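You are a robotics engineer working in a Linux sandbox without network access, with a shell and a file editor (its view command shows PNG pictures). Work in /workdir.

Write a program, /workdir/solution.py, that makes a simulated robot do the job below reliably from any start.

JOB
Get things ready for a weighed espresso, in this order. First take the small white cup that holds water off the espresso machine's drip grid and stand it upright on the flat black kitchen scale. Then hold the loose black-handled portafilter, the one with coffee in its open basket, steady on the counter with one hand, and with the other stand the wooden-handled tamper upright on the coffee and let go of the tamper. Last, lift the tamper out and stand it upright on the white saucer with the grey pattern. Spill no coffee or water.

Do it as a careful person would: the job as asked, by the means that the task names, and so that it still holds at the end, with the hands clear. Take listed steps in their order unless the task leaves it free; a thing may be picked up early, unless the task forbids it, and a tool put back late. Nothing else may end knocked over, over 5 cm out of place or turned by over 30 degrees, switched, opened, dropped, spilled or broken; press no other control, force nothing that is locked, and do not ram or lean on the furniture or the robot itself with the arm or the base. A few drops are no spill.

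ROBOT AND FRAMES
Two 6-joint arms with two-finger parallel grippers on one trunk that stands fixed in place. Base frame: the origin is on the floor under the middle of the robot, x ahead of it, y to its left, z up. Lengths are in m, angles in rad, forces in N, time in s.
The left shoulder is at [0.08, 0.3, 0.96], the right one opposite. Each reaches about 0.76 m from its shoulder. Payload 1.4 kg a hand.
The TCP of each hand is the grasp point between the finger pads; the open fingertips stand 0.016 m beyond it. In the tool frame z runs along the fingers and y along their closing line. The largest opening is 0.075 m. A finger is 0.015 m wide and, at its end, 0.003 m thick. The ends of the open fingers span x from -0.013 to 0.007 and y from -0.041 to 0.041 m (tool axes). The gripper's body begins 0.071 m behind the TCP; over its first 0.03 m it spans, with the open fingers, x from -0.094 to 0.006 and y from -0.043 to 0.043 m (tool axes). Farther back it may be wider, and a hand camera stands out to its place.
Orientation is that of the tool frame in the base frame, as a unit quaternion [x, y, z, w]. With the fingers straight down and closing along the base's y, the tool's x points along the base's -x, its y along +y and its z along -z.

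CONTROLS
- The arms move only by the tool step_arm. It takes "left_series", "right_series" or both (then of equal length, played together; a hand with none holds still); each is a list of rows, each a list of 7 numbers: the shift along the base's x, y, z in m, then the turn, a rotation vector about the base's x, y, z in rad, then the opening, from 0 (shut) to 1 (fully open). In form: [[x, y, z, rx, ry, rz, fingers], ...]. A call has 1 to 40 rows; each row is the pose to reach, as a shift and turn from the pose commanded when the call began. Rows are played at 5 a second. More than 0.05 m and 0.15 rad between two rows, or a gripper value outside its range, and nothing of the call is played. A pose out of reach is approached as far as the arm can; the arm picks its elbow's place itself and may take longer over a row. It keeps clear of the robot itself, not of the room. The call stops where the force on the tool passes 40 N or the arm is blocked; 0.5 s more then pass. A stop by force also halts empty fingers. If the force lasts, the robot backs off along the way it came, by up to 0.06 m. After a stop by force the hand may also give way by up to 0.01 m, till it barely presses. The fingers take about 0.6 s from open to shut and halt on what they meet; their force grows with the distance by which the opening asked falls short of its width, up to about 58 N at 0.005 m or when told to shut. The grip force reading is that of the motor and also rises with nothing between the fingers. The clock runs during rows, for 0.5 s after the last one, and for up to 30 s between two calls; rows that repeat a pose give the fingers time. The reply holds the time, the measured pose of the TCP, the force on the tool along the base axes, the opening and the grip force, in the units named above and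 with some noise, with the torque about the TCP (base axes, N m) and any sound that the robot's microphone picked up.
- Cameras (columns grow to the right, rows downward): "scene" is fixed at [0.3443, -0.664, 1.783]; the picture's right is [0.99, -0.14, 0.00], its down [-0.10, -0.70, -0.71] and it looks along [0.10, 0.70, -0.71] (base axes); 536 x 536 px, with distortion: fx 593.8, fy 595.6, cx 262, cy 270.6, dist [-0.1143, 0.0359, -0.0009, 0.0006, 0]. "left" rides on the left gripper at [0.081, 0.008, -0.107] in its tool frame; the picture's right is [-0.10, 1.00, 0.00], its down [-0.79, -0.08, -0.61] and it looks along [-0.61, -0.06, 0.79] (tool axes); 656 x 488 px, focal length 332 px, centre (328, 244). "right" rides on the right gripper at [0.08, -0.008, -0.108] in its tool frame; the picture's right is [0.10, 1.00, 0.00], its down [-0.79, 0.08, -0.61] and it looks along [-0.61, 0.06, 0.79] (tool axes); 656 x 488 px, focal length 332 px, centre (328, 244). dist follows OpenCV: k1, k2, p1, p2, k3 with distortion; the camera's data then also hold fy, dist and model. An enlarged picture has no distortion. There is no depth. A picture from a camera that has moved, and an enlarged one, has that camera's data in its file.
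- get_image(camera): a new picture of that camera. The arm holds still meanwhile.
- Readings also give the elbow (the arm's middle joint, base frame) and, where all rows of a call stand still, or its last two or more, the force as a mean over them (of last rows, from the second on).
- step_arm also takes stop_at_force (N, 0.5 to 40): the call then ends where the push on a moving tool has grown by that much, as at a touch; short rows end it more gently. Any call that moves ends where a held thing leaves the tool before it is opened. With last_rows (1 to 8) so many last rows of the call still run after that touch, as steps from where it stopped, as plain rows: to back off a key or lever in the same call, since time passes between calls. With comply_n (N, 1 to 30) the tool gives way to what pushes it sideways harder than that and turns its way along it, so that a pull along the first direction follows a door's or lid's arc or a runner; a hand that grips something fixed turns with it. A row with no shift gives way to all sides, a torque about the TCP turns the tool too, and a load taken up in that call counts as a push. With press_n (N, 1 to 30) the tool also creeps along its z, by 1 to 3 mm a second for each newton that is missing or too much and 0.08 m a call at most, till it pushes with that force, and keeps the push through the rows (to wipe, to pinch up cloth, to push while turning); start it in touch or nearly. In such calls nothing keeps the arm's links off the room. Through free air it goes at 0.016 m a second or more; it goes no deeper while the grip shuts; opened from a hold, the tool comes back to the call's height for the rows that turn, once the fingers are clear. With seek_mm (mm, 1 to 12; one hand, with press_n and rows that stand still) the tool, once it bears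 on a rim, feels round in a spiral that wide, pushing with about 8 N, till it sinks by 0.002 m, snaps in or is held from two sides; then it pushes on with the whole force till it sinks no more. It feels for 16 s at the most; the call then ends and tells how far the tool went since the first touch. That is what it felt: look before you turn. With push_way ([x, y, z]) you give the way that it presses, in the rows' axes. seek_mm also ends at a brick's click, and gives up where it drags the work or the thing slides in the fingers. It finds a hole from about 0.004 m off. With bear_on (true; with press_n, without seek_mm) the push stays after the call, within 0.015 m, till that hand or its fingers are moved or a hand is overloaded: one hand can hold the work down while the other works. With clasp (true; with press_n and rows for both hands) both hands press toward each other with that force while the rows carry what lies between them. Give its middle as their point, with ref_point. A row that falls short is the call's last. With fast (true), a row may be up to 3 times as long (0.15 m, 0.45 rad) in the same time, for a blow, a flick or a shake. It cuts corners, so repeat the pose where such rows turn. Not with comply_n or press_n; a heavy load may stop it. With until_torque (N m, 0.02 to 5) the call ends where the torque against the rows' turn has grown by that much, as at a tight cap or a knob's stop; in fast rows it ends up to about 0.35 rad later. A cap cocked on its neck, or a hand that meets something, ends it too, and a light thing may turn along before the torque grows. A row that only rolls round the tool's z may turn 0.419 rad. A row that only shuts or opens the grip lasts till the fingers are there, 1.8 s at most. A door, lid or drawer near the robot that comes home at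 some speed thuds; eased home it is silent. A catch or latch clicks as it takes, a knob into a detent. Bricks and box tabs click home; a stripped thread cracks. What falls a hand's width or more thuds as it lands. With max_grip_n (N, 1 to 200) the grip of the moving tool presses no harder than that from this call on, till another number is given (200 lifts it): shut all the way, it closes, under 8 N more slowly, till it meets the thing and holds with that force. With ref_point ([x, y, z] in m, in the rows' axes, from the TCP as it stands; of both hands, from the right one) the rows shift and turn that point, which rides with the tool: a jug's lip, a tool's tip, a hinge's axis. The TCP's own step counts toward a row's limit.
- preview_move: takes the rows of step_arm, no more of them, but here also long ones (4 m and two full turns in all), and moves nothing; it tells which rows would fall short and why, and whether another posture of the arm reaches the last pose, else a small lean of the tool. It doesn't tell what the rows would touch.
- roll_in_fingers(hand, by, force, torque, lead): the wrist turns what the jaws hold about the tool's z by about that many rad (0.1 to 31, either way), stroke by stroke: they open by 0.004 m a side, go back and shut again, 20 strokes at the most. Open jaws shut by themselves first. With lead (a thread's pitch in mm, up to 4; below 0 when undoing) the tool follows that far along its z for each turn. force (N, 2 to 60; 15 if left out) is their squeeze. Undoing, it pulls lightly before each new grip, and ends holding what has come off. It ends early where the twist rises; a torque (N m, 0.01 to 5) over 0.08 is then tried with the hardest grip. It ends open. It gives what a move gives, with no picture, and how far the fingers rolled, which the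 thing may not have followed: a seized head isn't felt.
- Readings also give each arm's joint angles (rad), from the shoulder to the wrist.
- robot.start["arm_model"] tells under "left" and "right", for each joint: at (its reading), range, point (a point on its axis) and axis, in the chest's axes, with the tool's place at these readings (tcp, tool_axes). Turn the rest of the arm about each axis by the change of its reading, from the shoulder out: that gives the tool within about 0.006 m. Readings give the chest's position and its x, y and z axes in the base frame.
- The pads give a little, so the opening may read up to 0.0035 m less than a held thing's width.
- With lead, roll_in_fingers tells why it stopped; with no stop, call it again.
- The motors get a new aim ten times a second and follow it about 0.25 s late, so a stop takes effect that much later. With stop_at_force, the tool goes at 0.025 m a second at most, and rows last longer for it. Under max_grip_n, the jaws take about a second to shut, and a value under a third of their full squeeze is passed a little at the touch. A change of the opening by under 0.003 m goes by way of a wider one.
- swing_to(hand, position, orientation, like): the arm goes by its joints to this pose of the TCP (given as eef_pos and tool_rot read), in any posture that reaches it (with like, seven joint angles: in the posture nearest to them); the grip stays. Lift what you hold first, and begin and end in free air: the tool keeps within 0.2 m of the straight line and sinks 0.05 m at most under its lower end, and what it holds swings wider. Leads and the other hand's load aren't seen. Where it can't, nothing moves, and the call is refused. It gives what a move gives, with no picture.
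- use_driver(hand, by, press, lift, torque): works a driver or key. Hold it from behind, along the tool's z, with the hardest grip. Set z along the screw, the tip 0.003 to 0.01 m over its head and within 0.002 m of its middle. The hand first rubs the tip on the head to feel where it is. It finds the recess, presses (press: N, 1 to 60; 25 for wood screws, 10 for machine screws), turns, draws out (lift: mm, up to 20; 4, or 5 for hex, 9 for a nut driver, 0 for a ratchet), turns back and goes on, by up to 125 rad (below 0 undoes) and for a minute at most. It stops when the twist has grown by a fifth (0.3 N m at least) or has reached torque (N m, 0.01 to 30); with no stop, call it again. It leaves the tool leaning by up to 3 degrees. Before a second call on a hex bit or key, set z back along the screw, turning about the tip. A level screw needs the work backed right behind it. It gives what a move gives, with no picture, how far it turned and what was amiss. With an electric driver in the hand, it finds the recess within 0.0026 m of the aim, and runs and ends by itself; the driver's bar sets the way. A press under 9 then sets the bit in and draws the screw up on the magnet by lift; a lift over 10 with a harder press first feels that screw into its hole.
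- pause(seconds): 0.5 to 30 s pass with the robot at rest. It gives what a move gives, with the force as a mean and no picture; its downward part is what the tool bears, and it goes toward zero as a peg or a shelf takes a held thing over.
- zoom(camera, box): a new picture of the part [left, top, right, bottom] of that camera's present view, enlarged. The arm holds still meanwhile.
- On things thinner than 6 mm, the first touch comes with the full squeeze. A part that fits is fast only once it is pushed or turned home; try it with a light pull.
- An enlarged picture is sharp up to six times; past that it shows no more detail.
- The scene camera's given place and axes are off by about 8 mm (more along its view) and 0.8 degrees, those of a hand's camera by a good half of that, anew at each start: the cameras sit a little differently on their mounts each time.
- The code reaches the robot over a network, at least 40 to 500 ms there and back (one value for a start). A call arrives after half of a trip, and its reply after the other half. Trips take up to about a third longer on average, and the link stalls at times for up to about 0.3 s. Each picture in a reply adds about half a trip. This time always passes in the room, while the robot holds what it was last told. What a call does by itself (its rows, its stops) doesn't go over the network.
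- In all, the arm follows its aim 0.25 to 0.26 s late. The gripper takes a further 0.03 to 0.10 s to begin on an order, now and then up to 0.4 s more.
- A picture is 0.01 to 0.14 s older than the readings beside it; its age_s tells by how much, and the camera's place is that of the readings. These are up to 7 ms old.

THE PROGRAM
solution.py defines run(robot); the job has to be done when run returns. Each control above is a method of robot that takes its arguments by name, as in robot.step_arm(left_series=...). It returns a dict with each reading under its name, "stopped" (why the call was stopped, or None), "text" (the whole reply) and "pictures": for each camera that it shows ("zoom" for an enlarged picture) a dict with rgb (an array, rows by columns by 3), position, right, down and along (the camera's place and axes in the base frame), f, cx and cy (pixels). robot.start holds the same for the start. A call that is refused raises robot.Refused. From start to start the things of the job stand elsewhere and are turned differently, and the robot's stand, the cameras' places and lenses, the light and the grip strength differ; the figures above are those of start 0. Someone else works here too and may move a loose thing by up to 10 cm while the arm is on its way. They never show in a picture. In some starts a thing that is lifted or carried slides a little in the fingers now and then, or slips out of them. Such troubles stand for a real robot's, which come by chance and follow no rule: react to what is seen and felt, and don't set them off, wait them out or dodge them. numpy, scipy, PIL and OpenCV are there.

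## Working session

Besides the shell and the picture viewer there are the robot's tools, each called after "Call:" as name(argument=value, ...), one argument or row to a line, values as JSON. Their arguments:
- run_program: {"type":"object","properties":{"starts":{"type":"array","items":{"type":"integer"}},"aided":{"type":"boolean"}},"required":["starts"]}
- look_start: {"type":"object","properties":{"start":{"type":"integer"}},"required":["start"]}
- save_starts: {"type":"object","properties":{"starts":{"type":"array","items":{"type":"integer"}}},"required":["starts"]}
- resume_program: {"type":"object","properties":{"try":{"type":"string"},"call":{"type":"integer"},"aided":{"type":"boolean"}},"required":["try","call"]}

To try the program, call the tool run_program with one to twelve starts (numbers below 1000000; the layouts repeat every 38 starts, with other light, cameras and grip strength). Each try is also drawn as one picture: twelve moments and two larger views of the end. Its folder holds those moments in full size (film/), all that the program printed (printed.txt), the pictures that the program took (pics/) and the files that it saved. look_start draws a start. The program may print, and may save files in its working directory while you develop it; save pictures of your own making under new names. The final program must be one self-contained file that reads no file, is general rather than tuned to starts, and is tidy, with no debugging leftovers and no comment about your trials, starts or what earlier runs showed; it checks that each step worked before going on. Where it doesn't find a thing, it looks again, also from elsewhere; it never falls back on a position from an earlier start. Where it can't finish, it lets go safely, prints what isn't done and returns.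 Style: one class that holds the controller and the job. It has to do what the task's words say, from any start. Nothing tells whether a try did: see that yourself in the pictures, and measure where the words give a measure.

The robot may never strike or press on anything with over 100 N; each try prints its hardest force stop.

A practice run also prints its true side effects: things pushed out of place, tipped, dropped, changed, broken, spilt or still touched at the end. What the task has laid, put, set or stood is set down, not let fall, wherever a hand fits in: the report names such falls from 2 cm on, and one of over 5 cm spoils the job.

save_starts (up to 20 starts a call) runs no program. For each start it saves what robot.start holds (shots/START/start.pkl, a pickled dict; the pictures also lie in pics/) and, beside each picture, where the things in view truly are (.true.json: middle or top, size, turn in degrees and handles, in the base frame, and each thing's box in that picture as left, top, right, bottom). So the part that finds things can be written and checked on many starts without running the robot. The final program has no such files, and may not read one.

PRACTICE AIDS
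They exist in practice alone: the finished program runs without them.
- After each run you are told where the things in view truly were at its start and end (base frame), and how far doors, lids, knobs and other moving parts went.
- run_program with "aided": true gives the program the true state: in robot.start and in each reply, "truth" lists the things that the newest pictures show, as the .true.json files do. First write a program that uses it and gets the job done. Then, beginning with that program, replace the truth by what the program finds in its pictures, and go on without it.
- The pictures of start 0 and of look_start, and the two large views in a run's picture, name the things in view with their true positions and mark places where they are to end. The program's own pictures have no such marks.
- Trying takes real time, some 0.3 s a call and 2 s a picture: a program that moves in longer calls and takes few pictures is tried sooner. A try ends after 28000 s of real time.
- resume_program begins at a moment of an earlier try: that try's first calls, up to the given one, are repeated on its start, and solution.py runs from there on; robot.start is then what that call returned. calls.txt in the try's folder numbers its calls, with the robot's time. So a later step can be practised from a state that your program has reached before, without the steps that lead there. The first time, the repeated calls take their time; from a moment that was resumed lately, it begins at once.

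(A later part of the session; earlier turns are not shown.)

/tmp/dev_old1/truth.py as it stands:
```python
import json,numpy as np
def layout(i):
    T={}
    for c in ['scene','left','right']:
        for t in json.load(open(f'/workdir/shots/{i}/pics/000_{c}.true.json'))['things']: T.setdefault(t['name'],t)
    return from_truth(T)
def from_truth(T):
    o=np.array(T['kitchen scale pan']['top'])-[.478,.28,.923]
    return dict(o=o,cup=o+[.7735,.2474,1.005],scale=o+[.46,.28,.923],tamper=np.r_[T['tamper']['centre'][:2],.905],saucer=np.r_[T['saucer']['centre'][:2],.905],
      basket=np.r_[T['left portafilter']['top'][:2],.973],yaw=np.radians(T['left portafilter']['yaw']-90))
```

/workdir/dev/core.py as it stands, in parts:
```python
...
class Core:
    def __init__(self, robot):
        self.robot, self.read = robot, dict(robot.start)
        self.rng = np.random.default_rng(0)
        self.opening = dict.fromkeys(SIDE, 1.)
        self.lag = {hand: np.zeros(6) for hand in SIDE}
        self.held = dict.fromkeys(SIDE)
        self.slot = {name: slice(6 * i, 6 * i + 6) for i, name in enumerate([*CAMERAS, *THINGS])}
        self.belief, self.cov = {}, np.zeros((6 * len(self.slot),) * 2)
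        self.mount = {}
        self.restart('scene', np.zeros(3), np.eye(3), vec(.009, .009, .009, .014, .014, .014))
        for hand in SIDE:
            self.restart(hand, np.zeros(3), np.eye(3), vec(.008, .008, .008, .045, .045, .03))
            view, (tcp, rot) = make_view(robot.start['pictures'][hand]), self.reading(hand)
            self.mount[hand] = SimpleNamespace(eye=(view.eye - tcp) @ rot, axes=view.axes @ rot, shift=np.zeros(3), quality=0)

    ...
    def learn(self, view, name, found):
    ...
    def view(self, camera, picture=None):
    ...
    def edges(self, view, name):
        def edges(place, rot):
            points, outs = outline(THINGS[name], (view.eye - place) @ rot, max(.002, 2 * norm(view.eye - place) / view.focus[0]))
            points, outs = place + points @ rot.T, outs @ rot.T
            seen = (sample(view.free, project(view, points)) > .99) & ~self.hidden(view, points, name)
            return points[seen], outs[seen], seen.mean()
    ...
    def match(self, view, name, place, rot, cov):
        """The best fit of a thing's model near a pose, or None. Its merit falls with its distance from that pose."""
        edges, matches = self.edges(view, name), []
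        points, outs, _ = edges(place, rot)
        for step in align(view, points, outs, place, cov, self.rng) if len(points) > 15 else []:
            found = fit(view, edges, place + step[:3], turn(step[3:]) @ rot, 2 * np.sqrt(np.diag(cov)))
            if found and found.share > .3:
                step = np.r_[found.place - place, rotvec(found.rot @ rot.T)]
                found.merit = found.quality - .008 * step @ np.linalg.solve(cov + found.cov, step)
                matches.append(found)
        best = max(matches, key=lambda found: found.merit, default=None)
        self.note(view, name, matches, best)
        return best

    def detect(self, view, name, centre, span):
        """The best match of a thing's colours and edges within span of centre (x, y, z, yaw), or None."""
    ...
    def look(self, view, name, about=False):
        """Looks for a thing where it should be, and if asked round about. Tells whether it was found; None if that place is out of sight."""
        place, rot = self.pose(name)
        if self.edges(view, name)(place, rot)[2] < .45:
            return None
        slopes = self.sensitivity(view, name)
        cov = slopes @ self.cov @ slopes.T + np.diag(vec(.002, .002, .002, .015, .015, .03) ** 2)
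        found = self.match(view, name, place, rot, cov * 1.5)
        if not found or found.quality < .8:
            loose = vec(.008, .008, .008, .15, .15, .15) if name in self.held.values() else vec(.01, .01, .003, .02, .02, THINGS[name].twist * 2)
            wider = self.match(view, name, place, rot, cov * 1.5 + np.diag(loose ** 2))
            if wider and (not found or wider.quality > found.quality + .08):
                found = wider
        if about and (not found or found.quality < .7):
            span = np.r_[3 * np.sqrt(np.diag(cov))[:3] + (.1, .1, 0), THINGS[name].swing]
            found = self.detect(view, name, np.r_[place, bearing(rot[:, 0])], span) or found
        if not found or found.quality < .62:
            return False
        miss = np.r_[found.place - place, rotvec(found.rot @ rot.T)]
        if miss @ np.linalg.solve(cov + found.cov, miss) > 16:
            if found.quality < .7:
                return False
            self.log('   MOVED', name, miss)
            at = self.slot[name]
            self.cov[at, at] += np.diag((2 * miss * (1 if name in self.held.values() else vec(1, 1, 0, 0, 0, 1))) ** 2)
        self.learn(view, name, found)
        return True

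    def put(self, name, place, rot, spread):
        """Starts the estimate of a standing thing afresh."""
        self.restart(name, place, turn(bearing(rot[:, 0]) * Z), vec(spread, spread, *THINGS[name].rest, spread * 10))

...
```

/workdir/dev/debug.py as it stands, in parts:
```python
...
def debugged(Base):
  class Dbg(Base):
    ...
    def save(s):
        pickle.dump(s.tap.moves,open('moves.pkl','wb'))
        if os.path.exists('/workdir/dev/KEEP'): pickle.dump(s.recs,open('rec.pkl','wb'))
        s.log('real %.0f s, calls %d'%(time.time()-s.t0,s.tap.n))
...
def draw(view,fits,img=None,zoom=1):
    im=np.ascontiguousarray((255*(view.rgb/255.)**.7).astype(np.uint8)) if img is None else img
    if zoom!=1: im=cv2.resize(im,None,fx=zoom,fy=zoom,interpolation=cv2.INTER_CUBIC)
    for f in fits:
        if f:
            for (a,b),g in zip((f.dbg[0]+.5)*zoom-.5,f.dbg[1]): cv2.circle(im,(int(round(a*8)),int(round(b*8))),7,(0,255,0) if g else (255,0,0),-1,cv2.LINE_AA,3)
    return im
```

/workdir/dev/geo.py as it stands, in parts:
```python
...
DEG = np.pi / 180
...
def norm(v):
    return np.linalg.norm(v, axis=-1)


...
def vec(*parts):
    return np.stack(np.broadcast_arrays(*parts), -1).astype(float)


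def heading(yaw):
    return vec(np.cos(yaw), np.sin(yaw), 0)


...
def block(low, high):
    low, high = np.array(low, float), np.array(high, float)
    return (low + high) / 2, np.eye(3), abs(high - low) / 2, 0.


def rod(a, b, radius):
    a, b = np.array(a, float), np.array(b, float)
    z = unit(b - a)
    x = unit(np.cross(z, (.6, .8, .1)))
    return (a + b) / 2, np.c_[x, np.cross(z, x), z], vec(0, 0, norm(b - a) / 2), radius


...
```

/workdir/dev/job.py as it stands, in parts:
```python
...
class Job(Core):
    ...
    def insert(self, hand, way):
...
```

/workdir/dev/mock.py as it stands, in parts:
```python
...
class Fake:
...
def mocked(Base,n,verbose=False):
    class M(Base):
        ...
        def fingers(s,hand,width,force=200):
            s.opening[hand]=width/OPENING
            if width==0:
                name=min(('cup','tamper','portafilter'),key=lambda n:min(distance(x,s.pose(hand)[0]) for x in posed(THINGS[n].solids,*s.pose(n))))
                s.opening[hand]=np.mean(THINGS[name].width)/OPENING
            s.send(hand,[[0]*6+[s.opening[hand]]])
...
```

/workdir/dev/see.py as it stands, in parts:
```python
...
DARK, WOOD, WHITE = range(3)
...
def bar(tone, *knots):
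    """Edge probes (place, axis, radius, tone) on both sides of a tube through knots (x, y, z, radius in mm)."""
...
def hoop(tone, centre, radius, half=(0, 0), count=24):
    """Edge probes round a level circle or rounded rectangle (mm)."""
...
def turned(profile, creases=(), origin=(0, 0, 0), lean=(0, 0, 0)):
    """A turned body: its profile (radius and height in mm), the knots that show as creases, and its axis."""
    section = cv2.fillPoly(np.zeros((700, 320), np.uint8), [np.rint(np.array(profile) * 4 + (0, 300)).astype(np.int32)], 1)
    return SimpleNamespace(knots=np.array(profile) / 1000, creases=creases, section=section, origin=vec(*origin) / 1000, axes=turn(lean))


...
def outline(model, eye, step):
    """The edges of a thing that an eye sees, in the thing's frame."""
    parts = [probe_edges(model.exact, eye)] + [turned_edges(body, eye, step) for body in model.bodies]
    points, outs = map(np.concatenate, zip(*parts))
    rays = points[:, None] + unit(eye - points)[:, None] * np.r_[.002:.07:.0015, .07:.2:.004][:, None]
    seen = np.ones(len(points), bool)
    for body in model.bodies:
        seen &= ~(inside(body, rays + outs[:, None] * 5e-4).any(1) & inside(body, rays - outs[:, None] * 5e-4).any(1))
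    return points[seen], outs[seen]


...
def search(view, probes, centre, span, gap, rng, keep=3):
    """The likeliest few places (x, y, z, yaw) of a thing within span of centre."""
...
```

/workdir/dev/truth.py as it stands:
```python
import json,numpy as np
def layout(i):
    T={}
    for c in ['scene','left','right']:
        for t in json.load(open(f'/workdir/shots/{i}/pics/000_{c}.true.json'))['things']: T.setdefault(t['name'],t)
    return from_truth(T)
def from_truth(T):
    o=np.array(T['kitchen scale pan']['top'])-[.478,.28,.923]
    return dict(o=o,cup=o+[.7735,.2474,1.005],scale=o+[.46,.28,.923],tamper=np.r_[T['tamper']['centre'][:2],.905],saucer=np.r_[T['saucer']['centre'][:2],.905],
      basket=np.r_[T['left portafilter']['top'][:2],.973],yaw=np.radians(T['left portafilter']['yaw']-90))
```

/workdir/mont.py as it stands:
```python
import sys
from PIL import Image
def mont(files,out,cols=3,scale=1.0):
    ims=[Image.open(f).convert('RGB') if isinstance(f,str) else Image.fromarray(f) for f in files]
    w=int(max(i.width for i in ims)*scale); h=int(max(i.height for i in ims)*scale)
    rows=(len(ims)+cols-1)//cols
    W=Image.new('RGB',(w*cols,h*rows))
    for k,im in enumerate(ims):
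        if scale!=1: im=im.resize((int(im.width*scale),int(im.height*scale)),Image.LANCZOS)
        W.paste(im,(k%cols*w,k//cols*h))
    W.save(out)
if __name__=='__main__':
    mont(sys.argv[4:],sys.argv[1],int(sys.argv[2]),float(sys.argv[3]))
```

```bash
cd /workdir; cat > dev/things.py <<'E'
from see import *

COUNTER, COUNTER_FRONT = .905, -.47
NONE = np.zeros((0, 8))


def post(tone, *knots):
    return bar(tone, *[(0, 0, z, r) for r, z in knots])


def thing(**facts):
    """A model: solids to keep clear of, probes for its colours, bodies and lines for its edges, and how it is gripped."""
    return SimpleNamespace(**{'height': 0, 'bodies': (), 'lines': NONE, 'gap': .005, 'swing': 0, 'twist': .04, 'share': .45,
                              'rest': (.001, .005, .005), **facts})


CUP = [(0, 0), (14, 0), (14.9, 4), (18.8, 8), (24.2, 15), (27.4, 24), (30, 35), (31.3, 51), (30.5, 52.9), (28.3, 52.3), (27, 30), (15, 8), (0, 6)]
EAR = bar(WHITE, *[(x, 0, z, 4.4) for x, z in [(30, 19.3), (34, 20.7), (38, 22.8), (41, 25.2), (43.5, 28.3), (45.5, 31.5), (46.8, 35),
                                               (47.4, 39.5), (46, 43.4), (43, 45.7), (38.5, 46.2), (33.5, 45)]])
TAMPER = [(0, 0), (28.5, 0), (28.5, 5.5), (12.5, 17), (12, 20), (10.3, 30), (11.2, 40), (12.5, 48.3), (14.9, 55.5), (18.9, 62),
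          (20.8, 67), (20.9, 72), (20.3, 77), (17.1, 81.6), (12.7, 83.8), (8, 85.4), (0, 86)]
BASKET = [(0, -32.5), (23.8, -31.5), (29.6, -25.4), (33.8, -18.2), (33.8, -3.5), (35, -1.2), (33.7, 0), (31.4, 0), (28.9, -.5), (28.9, -18), (0, -18)]
HANDLE = [(0, -62.4), (10, -62.4), (13.3, 21.6), (15.7, 24.2), (15.6, 55.2), (12.5, 59.2), (0, 60.2)]
HEAD = [(0, -60), (43, -60), (43, 15), (53, 15), (53, 65), (51, 67), (0, 67)]
LEVER = [(0, -28.5), (6.2, -28.5), (10, 20), (7, 24), (0, 25)]
SAUCER = hoop(WHITE, (0, 0, 15.5), 59.5, count=120)
SCALE = hoop(DARK, (0, 0, 16), 20, (90, 65), 120)
TRAY = bar(DARK, *[(-83, y, 101, 0) for y in range(-120, 541, 110)])[1::2]

# The machine's frame: on the counter under the group head that holds the locked portafilter.
MACHINE = [block((-.085, -.23, 0), (.12, .545, .095)), block((.09, -.23, 0), (.5, .545, .45)),
           rod((0, 0, .235), (-.171, .03, .197), .016), rod((-.036, -.19, .282), (-.053, -.195, .125), .006), rod((0, .165, .195), (.02, .165, .35), .01),
           rod((0, 0, .17), (0, 0, .25), .04), rod((0, 0, .245), (0, 0, .405), .055), rod((0, .322, .245), (0, .322, .405), .055),
           rod((0, 0, .405), (-.092, .049, .415), .012), rod((0, .322, .405), (-.092, .371, .415), .012)]
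ROOM = [(c, a, h + (.008 * (r == 0), .008 * (r == 0), .008 * (r > 0)), r + .008 * (r > 0)) for c, a, h, r in MACHINE] + [
    block((-.195, -.01, 0), (-.05, .13, .018)), block((-.185, -.01, 0), (-.08, .07, .034)),
    block((-.235, -.9, 0), (.3, -.45, .115)), block((-.48, .62, 0), (.1, 1, .04))]
THINGS = {
    'machine': thing(solids=MACHINE, lines=TRAY, gap=.008, swing=.06, twist=.02, share=.1, rest=(.002, .003, .003),
                     bodies=[turned(HANDLE, (), (-110.8, 19.5, 210.5), 102.8 * DEG * heading(260 * DEG))]
                     + [turned(HEAD, (3,), (0, y, 325)) for y in (0, 322)]
                     + [turned(LEVER, (), (-68.9, y + 36.6, 412), 85 * DEG * heading(242 * DEG)) for y in (0, 322)],
                     probes=np.concatenate([bar(DARK, (-52, 9, 224, 10), (-165, 29, 198, 15)), TRAY[::3]]
                                           + [bar(WOOD, (-45, y + 24, 410, 6.5), (-88, y + 47, 414, 10)) for y in (0, 322)]
                                           + [hoop(DARK, (0, y, 366), 56, count=12) for y in (0, 322)])),
    'scale': thing(solids=[block((-.11, -.085, 0), (.11, .085, .018))], lines=SCALE, probes=SCALE, gap=.01, swing=.5),
    'saucer': thing(solids=[rod((0, 0, 0), (0, 0, .016), .06)], lines=SAUCER, probes=SAUCER[::3]),
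    'tamper': thing(solids=[rod((0, 0, 0), (0, 0, .012), .0285), rod((0, 0, 0), (0, 0, .086), .021)], bodies=[turned(TAMPER, (2,))],
                    probes=np.r_[post(WOOD, (11, 22), (11.5, 44), (20, 66), (20.5, 79)), hoop(WOOD, (0, 0, 75), 20, count=8)],
                    grip=.07, seat=vec(-.004, 0, -.002), width=(.033, .046), force=200, lift=(0, .035)),
    'portafilter': thing(solids=[rod((0, 0, -.068), (0, 0, 0), .04), rod((.04, 0, -.024), (.178, 0, -.055), .016)],
                         bodies=[turned(BASKET, (8,)), turned(HANDLE, (), (117, 0, -41.8), 102.8 * DEG * Y)],
                         probes=np.r_[hoop(DARK, (0, 0, 0), 28), bar(DARK, (60, 0, -28.6, 10.6), (170, 0, -53.8, 15.6))],
                         height=.068, swing=np.pi, rest=(.003, .01, .04), seat=vec(-.002, 0, .003), width=(.015, .032), force=200, lift=(0, .02)),
    'cup': thing(solids=[rod((0, 0, 0), (0, 0, .053), .032), rod((.042, 0, .02), (.042, 0, .052), .01)], bodies=[turned(CUP)], lines=EAR,
                 probes=np.r_[EAR, post(WHITE, (26, 20), (30, 35), (31, 51)), hoop(WHITE, (0, 0, 52), 31, count=12)],
                 height=.1, gap=.004, swing=np.pi, twist=.25, grip=.032, seat=vec(-.001, 0, .002), width=(.05, .066), force=30, lift=(.015, .01)),
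}
E
sed -i 's/probe_edges(model.exact, eye)/probe_edges(model.lines, eye)/' dev/see.py
python3 - <<'E'
s=open('/workdir/dev/core.py').read()
s=s.replace("max(.002, 2 * norm(view.eye - place) / view.focus[0]))","max(.4 * THINGS[name].gap, 2 * norm(view.eye - place) / view.focus[0]))")
s=s.replace("found.share > .3:","found.share > .7 * THINGS[name].share:").replace("[2] < .45:","[2] < THINGS[name].share:")
open('/workdir/dev/core.py','w').write(s)
E
cat > /tmp/s1.py <<'E'
import sys; sys.path.insert(0,'/workdir/dev')
from mock import *
for n in map(int,sys.argv[1:]):
    f=Fake(n); b=type('C',(Core,),dict(log=lambda *a:0))(f); W=layout(n); W['portafilter']=W['basket']; W['machine']=W['o']+(.783,.07,.905); t=time.time()
    v=b.view('scene',f.start['pictures']['scene']); out=[]
    for name,m in THINGS.items():
        c,span=vec(.48,-.1,COUNTER+m.height,0),vec(.17,.8,0,m.swing)
        if name=='machine': c[:2],span[:2]=(.8,-.15),(.12,.7)
        if name=='cup': c[:2]=W['machine'][:2]+(-.01,.2); span[:2]=.06,.33
        g=b.detect(v,name,c,span)
        if g:
            d=norm((g.place-W[name])[:2]); b.put(name,np.r_[g.place[:2],COUNTER+m.height],g.rot,.05); b.learn(v,name,g)
        out.append(name[:4]+(' %.2f/%.2f %2d%s'%(g.quality,g.merit,d*1e3,'!!' if d>.05 else '') if g else ' NONE!!'))
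    print(n,' | '.join(out),'%.0fs'%(time.time()-t),flush=True)
E
python3 /tmp/s1.py $(seq 0 18) > /tmp/o1 & python3 /tmp/s1.py $(seq 19 37) > /tmp/o2; wait; cat /tmp/o1 /tmp/o2
```

```text
0 mach 0.73/0.92 16 | scal 0.94/1.28 28 | sauc 1.00/1.38 20 | tamp 0.86/1.22 20 | port 0.79/1.17 22 | cup 0.81/1.08 19 8s
1 mach 0.71/0.84 20 | scal 0.91/1.19 13 | sauc 1.00/1.37 17 | tamp 0.81/1.20 13 | port 0.73/1.09 13 | cup NONE!! 8s
2 mach 0.69/0.94 16 | scal 0.85/1.14 12 | sauc 1.00/1.39 12 | tamp 0.87/1.25 14 | port 0.70/1.09 16 | cup 0.79/1.10 18 6s
3 mach 0.71/0.95 17 | scal 0.95/1.23 17 | sauc 0.85/1.08 13 | tamp 0.87/1.26 12 | port 0.71/1.04 11 | cup NONE!! 8s
4 mach 0.80/1.01  5 | scal 0.97/1.26 11 | sauc 0.97/1.35 10 | tamp 0.90/1.30 10 | port 0.78/1.17 10 | cup 0.68/0.87 52!! 9s
5 mach NONE!! | scal 0.91/1.28 20 | sauc 0.99/1.28  2 | tamp 0.89/1.27  3 | port 0.71/1.09 10 | cup 0.80/1.14 21 5s
6 mach NONE!! | scal 0.99/1.36 14 | sauc 1.00/1.39 10 | tamp 0.90/1.28 12 | port 0.73/1.12 11 | cup 0.79/1.13 12 8s
7 mach NONE!! | scal 0.85/1.15  5 | sauc 1.00/1.37  9 | tamp 0.82/1.18  6 | port 0.79/1.17  6 | cup NONE!! 9s
8 mach 0.76/1.03  0 | scal 0.92/1.20  6 | sauc 1.00/1.38  4 | tamp 0.82/1.21  5 | port 0.73/1.10  9 | cup 0.82/1.08  5 8s
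9 mach 0.72/0.99  6 | scal 0.82/0.99 13 | sauc 1.00/1.40 16 | tamp 0.85/1.23 18 | port 0.66/1.01 14 | cup 0.71/1.03 12 8s
10 mach 0.75/1.04  9 | scal 0.97/1.26 11 | sauc 0.91/1.29 15 | tamp 0.85/1.24 11 | port 0.66/1.01 11 | cup 0.69/0.85 62!! 7s
11 mach 0.72/0.95 35 | scal 0.92/1.14 18 | sauc 1.00/1.40  9 | tamp 0.88/1.23 10 | port NONE!! | cup 0.84/1.10 14 8s
12 mach NONE!! | scal 0.91/1.30 14 | sauc 1.00/1.35 10 | tamp 0.84/1.22 10 | port 0.67/1.05 14 | cup 0.73/1.05 14 5s
13 mach 0.79/1.05  6 | scal 0.85/1.09  6 | sauc 0.89/1.26  5 | tamp 0.85/1.24  3 | port 0.73/1.09  4 | cup NONE!! 6s
14 mach NONE!! | scal 0.90/1.27 44 | sauc 1.00/1.34 28 | tamp 0.89/1.26 29 | port 0.71/1.09 28 | cup 0.65/0.91 92!! 6s
15 mach 0.69/0.97 13 | scal 0.92/1.20 10 | sauc 1.00/1.38 13 | tamp 0.81/1.18 20 | port 0.76/1.13  9 | cup 0.84/1.08  2 5s
16 mach 0.72/0.92 18 | scal 0.85/1.24 19 | sauc 1.00/1.38 16 | tamp 0.87/1.25 17 | port 0.67/1.05 20 | cup 0.77/1.11 16 6s
17 mach 0.70/0.90  9 | scal 0.85/1.16  7 | sauc 1.00/1.39 20 | tamp 0.91/1.30 18 | port 0.68/1.04 13 | cup 0.73/0.81 139!! 8s
18 mach NONE!! | scal 0.76/0.99 13 | sauc 1.00/1.40 12 | tamp 0.90/1.27 13 | port 0.77/1.13 12 | cup NONE!! 7s
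19 mach NONE!! | scal 0.95/1.30 21 | sauc 1.00/1.39 13 | tamp 0.95/1.31 14 | port 0.73/1.07 16 | cup NONE!! 9s
20 mach 0.66/0.88 22 | scal 0.91/1.22 23 | sauc 0.98/1.37 12 | tamp 0.89/1.25 15 | port 0.73/1.12 16 | cup 0.74/0.95 23 7s
21 mach 0.66/0.90  8 | scal 1.00/1.40 16 | sauc 0.98/1.28 10 | tamp 0.88/1.27 11 | port 0.72/1.08 21 | cup 0.80/1.16 23 6s
22 mach 0.68/0.97 14 | scal 0.97/1.31 11 | sauc 1.00/1.37  3 | tamp 0.82/1.17  5 | port NONE!! | cup 0.95/1.17 13 8s
23 mach 0.70/0.97 15 | scal 0.94/1.28 16 | sauc 1.00/1.38 13 | tamp 0.93/1.27 15 | port 0.74/1.11 20 | cup 0.89/1.08 20 8s
24 mach 0.77/0.92 23 | scal 0.99/1.35 22 | sauc 1.00/1.39 24 | tamp 0.81/1.21 17 | port 0.70/1.02 19 | cup 0.71/0.96 92!! 9s
25 mach 0.68/0.95 28 | scal 0.92/1.24 23 | sauc 1.00/1.39 16 | tamp 0.80/1.13 19 | port 0.82/1.19 20 | cup 0.85/1.12 26 8s
26 mach 0.79/1.02  7 | scal 0.93/1.26  3 | sauc 0.93/1.30  9 | tamp 0.80/1.19  2 | port 0.78/1.17  7 | cup NONE!! 9s
27 mach 0.68/0.85 24 | scal 0.93/1.11 21 | sauc 1.00/1.38 17 | tamp 0.92/1.31 15 | port NONE!! | cup NONE!! 10s
28 mach 0.74/1.02 12 | scal 0.97/1.26 18 | sauc 1.00/1.39 24 | tamp 0.88/1.26 17 | port 0.72/1.08 18 | cup 0.70/0.91 50!! 7s
29 mach 0.75/1.03  8 | scal 0.92/1.31 10 | sauc 1.00/1.40 11 | tamp 0.92/1.29 13 | port 0.69/1.07 10 | cup 0.77/1.00 13 8s
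30 mach 0.73/0.87 16 | scal 0.91/1.16 12 | sauc 1.00/1.38 15 | tamp 0.90/1.29 10 | port NONE!! | cup NONE!! 9s
31 mach 0.78/0.99  1 | scal 0.76/0.99  7 | sauc 1.00/1.39  9 | tamp 0.88/1.26 12 | port 0.71/1.07  8 | cup NONE!! 8s
32 mach 0.70/0.98 28 | scal 0.99/1.38 24 | sauc 1.00/1.39 26 | tamp 0.88/1.28 21 | port 0.71/1.11 20 | cup 0.69/0.89 114!! 8s
33 mach 0.69/0.89  6 | scal 0.94/1.25  3 | sauc 0.94/1.33  4 | tamp 0.91/1.30  6 | port 0.80/1.18  8 | cup 0.71/0.91 31 6s
34 mach 0.80/0.98 11 | scal 1.00/1.38 12 | sauc 1.00/1.37 15 | tamp 0.85/1.23 13 | port 0.77/1.17 13 | cup 0.89/1.19 10 6s
35 mach 0.80/0.93 13 | scal 0.84/1.07  7 | sauc 1.00/1.40  6 | tamp 0.84/1.23  6 | port 0.76/1.11  7 | cup 0.65/0.92 50!! 7s
36 mach 0.75/1.03 15 | scal 0.93/1.26 13 | sauc 1.00/1.39 10 | tamp 0.77/1.16 10 | port 0.73/1.11  8 | cup 0.76/1.06 10 6s
37 mach 0.73/1.00  3 | scal 0.95/1.29  3 | sauc 1.00/1.39  7 | tamp 0.89/1.28  3 | port 0.66/1.04  5 | cup 0.96/1.22  3 7s
```

```bash
cd /workdir; cat > /tmp/s2.py <<'E'
import sys; sys.path.insert(0,'/workdir/dev'); sys.path.insert(0,'/workdir')
from mock import *
from mont import mont
ims=[]
def note(s,v,name,matches,best): s.all.append(best)
for name,n in [('machine',n) for n in(5,6,7,12,14,18,19,20)]+[('portafilter',n) for n in(11,22,27,30)]:
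    f=Fake(n); b=type('C',(Core,),dict(log=lambda *a:0,note=note))(f); b.all=[]; W=layout(n); W['portafilter']=W['basket']; W['machine']=W['o']+(.783,.07,.905)
    v=b.view('scene',f.start['pictures']['scene']); m=THINGS[name]
    c,span=vec(.48,-.1,COUNTER+m.height,0),vec(.17,.8,0,m.swing)
    if name=='machine': c[:2],span[:2]=(.8,-.15),(.12,.7)
    print(name,n,[('%.2f'%s,int(norm(p[:2]-W[name][:2])*1e3)) for p,s in search(v,m.probes,c,span,m.gap,b.rng)],end=' ')
    b.detect(v,name,c,span); print([('%.2f'%g.quality,int(norm(g.place[:2]-W[name][:2])*1e3)) for g in b.all if g])
    if name=='machine' and b.all: ims.append(draw(v,b.all[:1]))
mont(ims,'/tmp/a.png',4,.9)
E
python3 /tmp/s2.py
```

```text
machine 5 [('0.55', 51)] [('0.62', 28)]
machine 6 [('0.70', 25), ('0.34', 138), ('0.34', 307)] [('0.63', 17)]
machine 7 [('0.30', 314), ('0.30', 9), ('0.29', 157)] [('0.68', 14), ('0.39', 323), ('0.35', 160)]
machine 12 [('0.74', 15)] [('0.62', 11)]
machine 14 [('0.50', 51), ('0.24', 100)] [('0.53', 40), ('0.51', 85)]
machine 18 [('0.30', 23), ('0.25', 124), ('0.25', 173)] [('0.69', 14), ('0.34', 124), ('0.28', 322)]
machine 19 [('0.73', 19)] [('0.58', 23)]
machine 20 [('0.76', 20)] [('0.65', 22)]
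portafilter 11 [('0.69', 672), ('0.68', 656), ('0.65', 669)] [('0.37', 660), ('0.62', 33), ('0.38', 133)]
portafilter 22 [('0.98', 14), ('0.70', 328), ('0.63', 657)] [('0.61', 20), ('0.43', 139), ('0.41', 663)]
portafilter 27 [('0.67', 17), ('0.59', 143), ('0.57', 177)] [('0.54', 23), ('0.29', 133), ('0.28', 426)]
portafilter 30 [('0.92', 8), ('0.80', 400), ('0.68', 587)] [('0.63', 6), ('0.40', 403), ('0.36', 588)]
```

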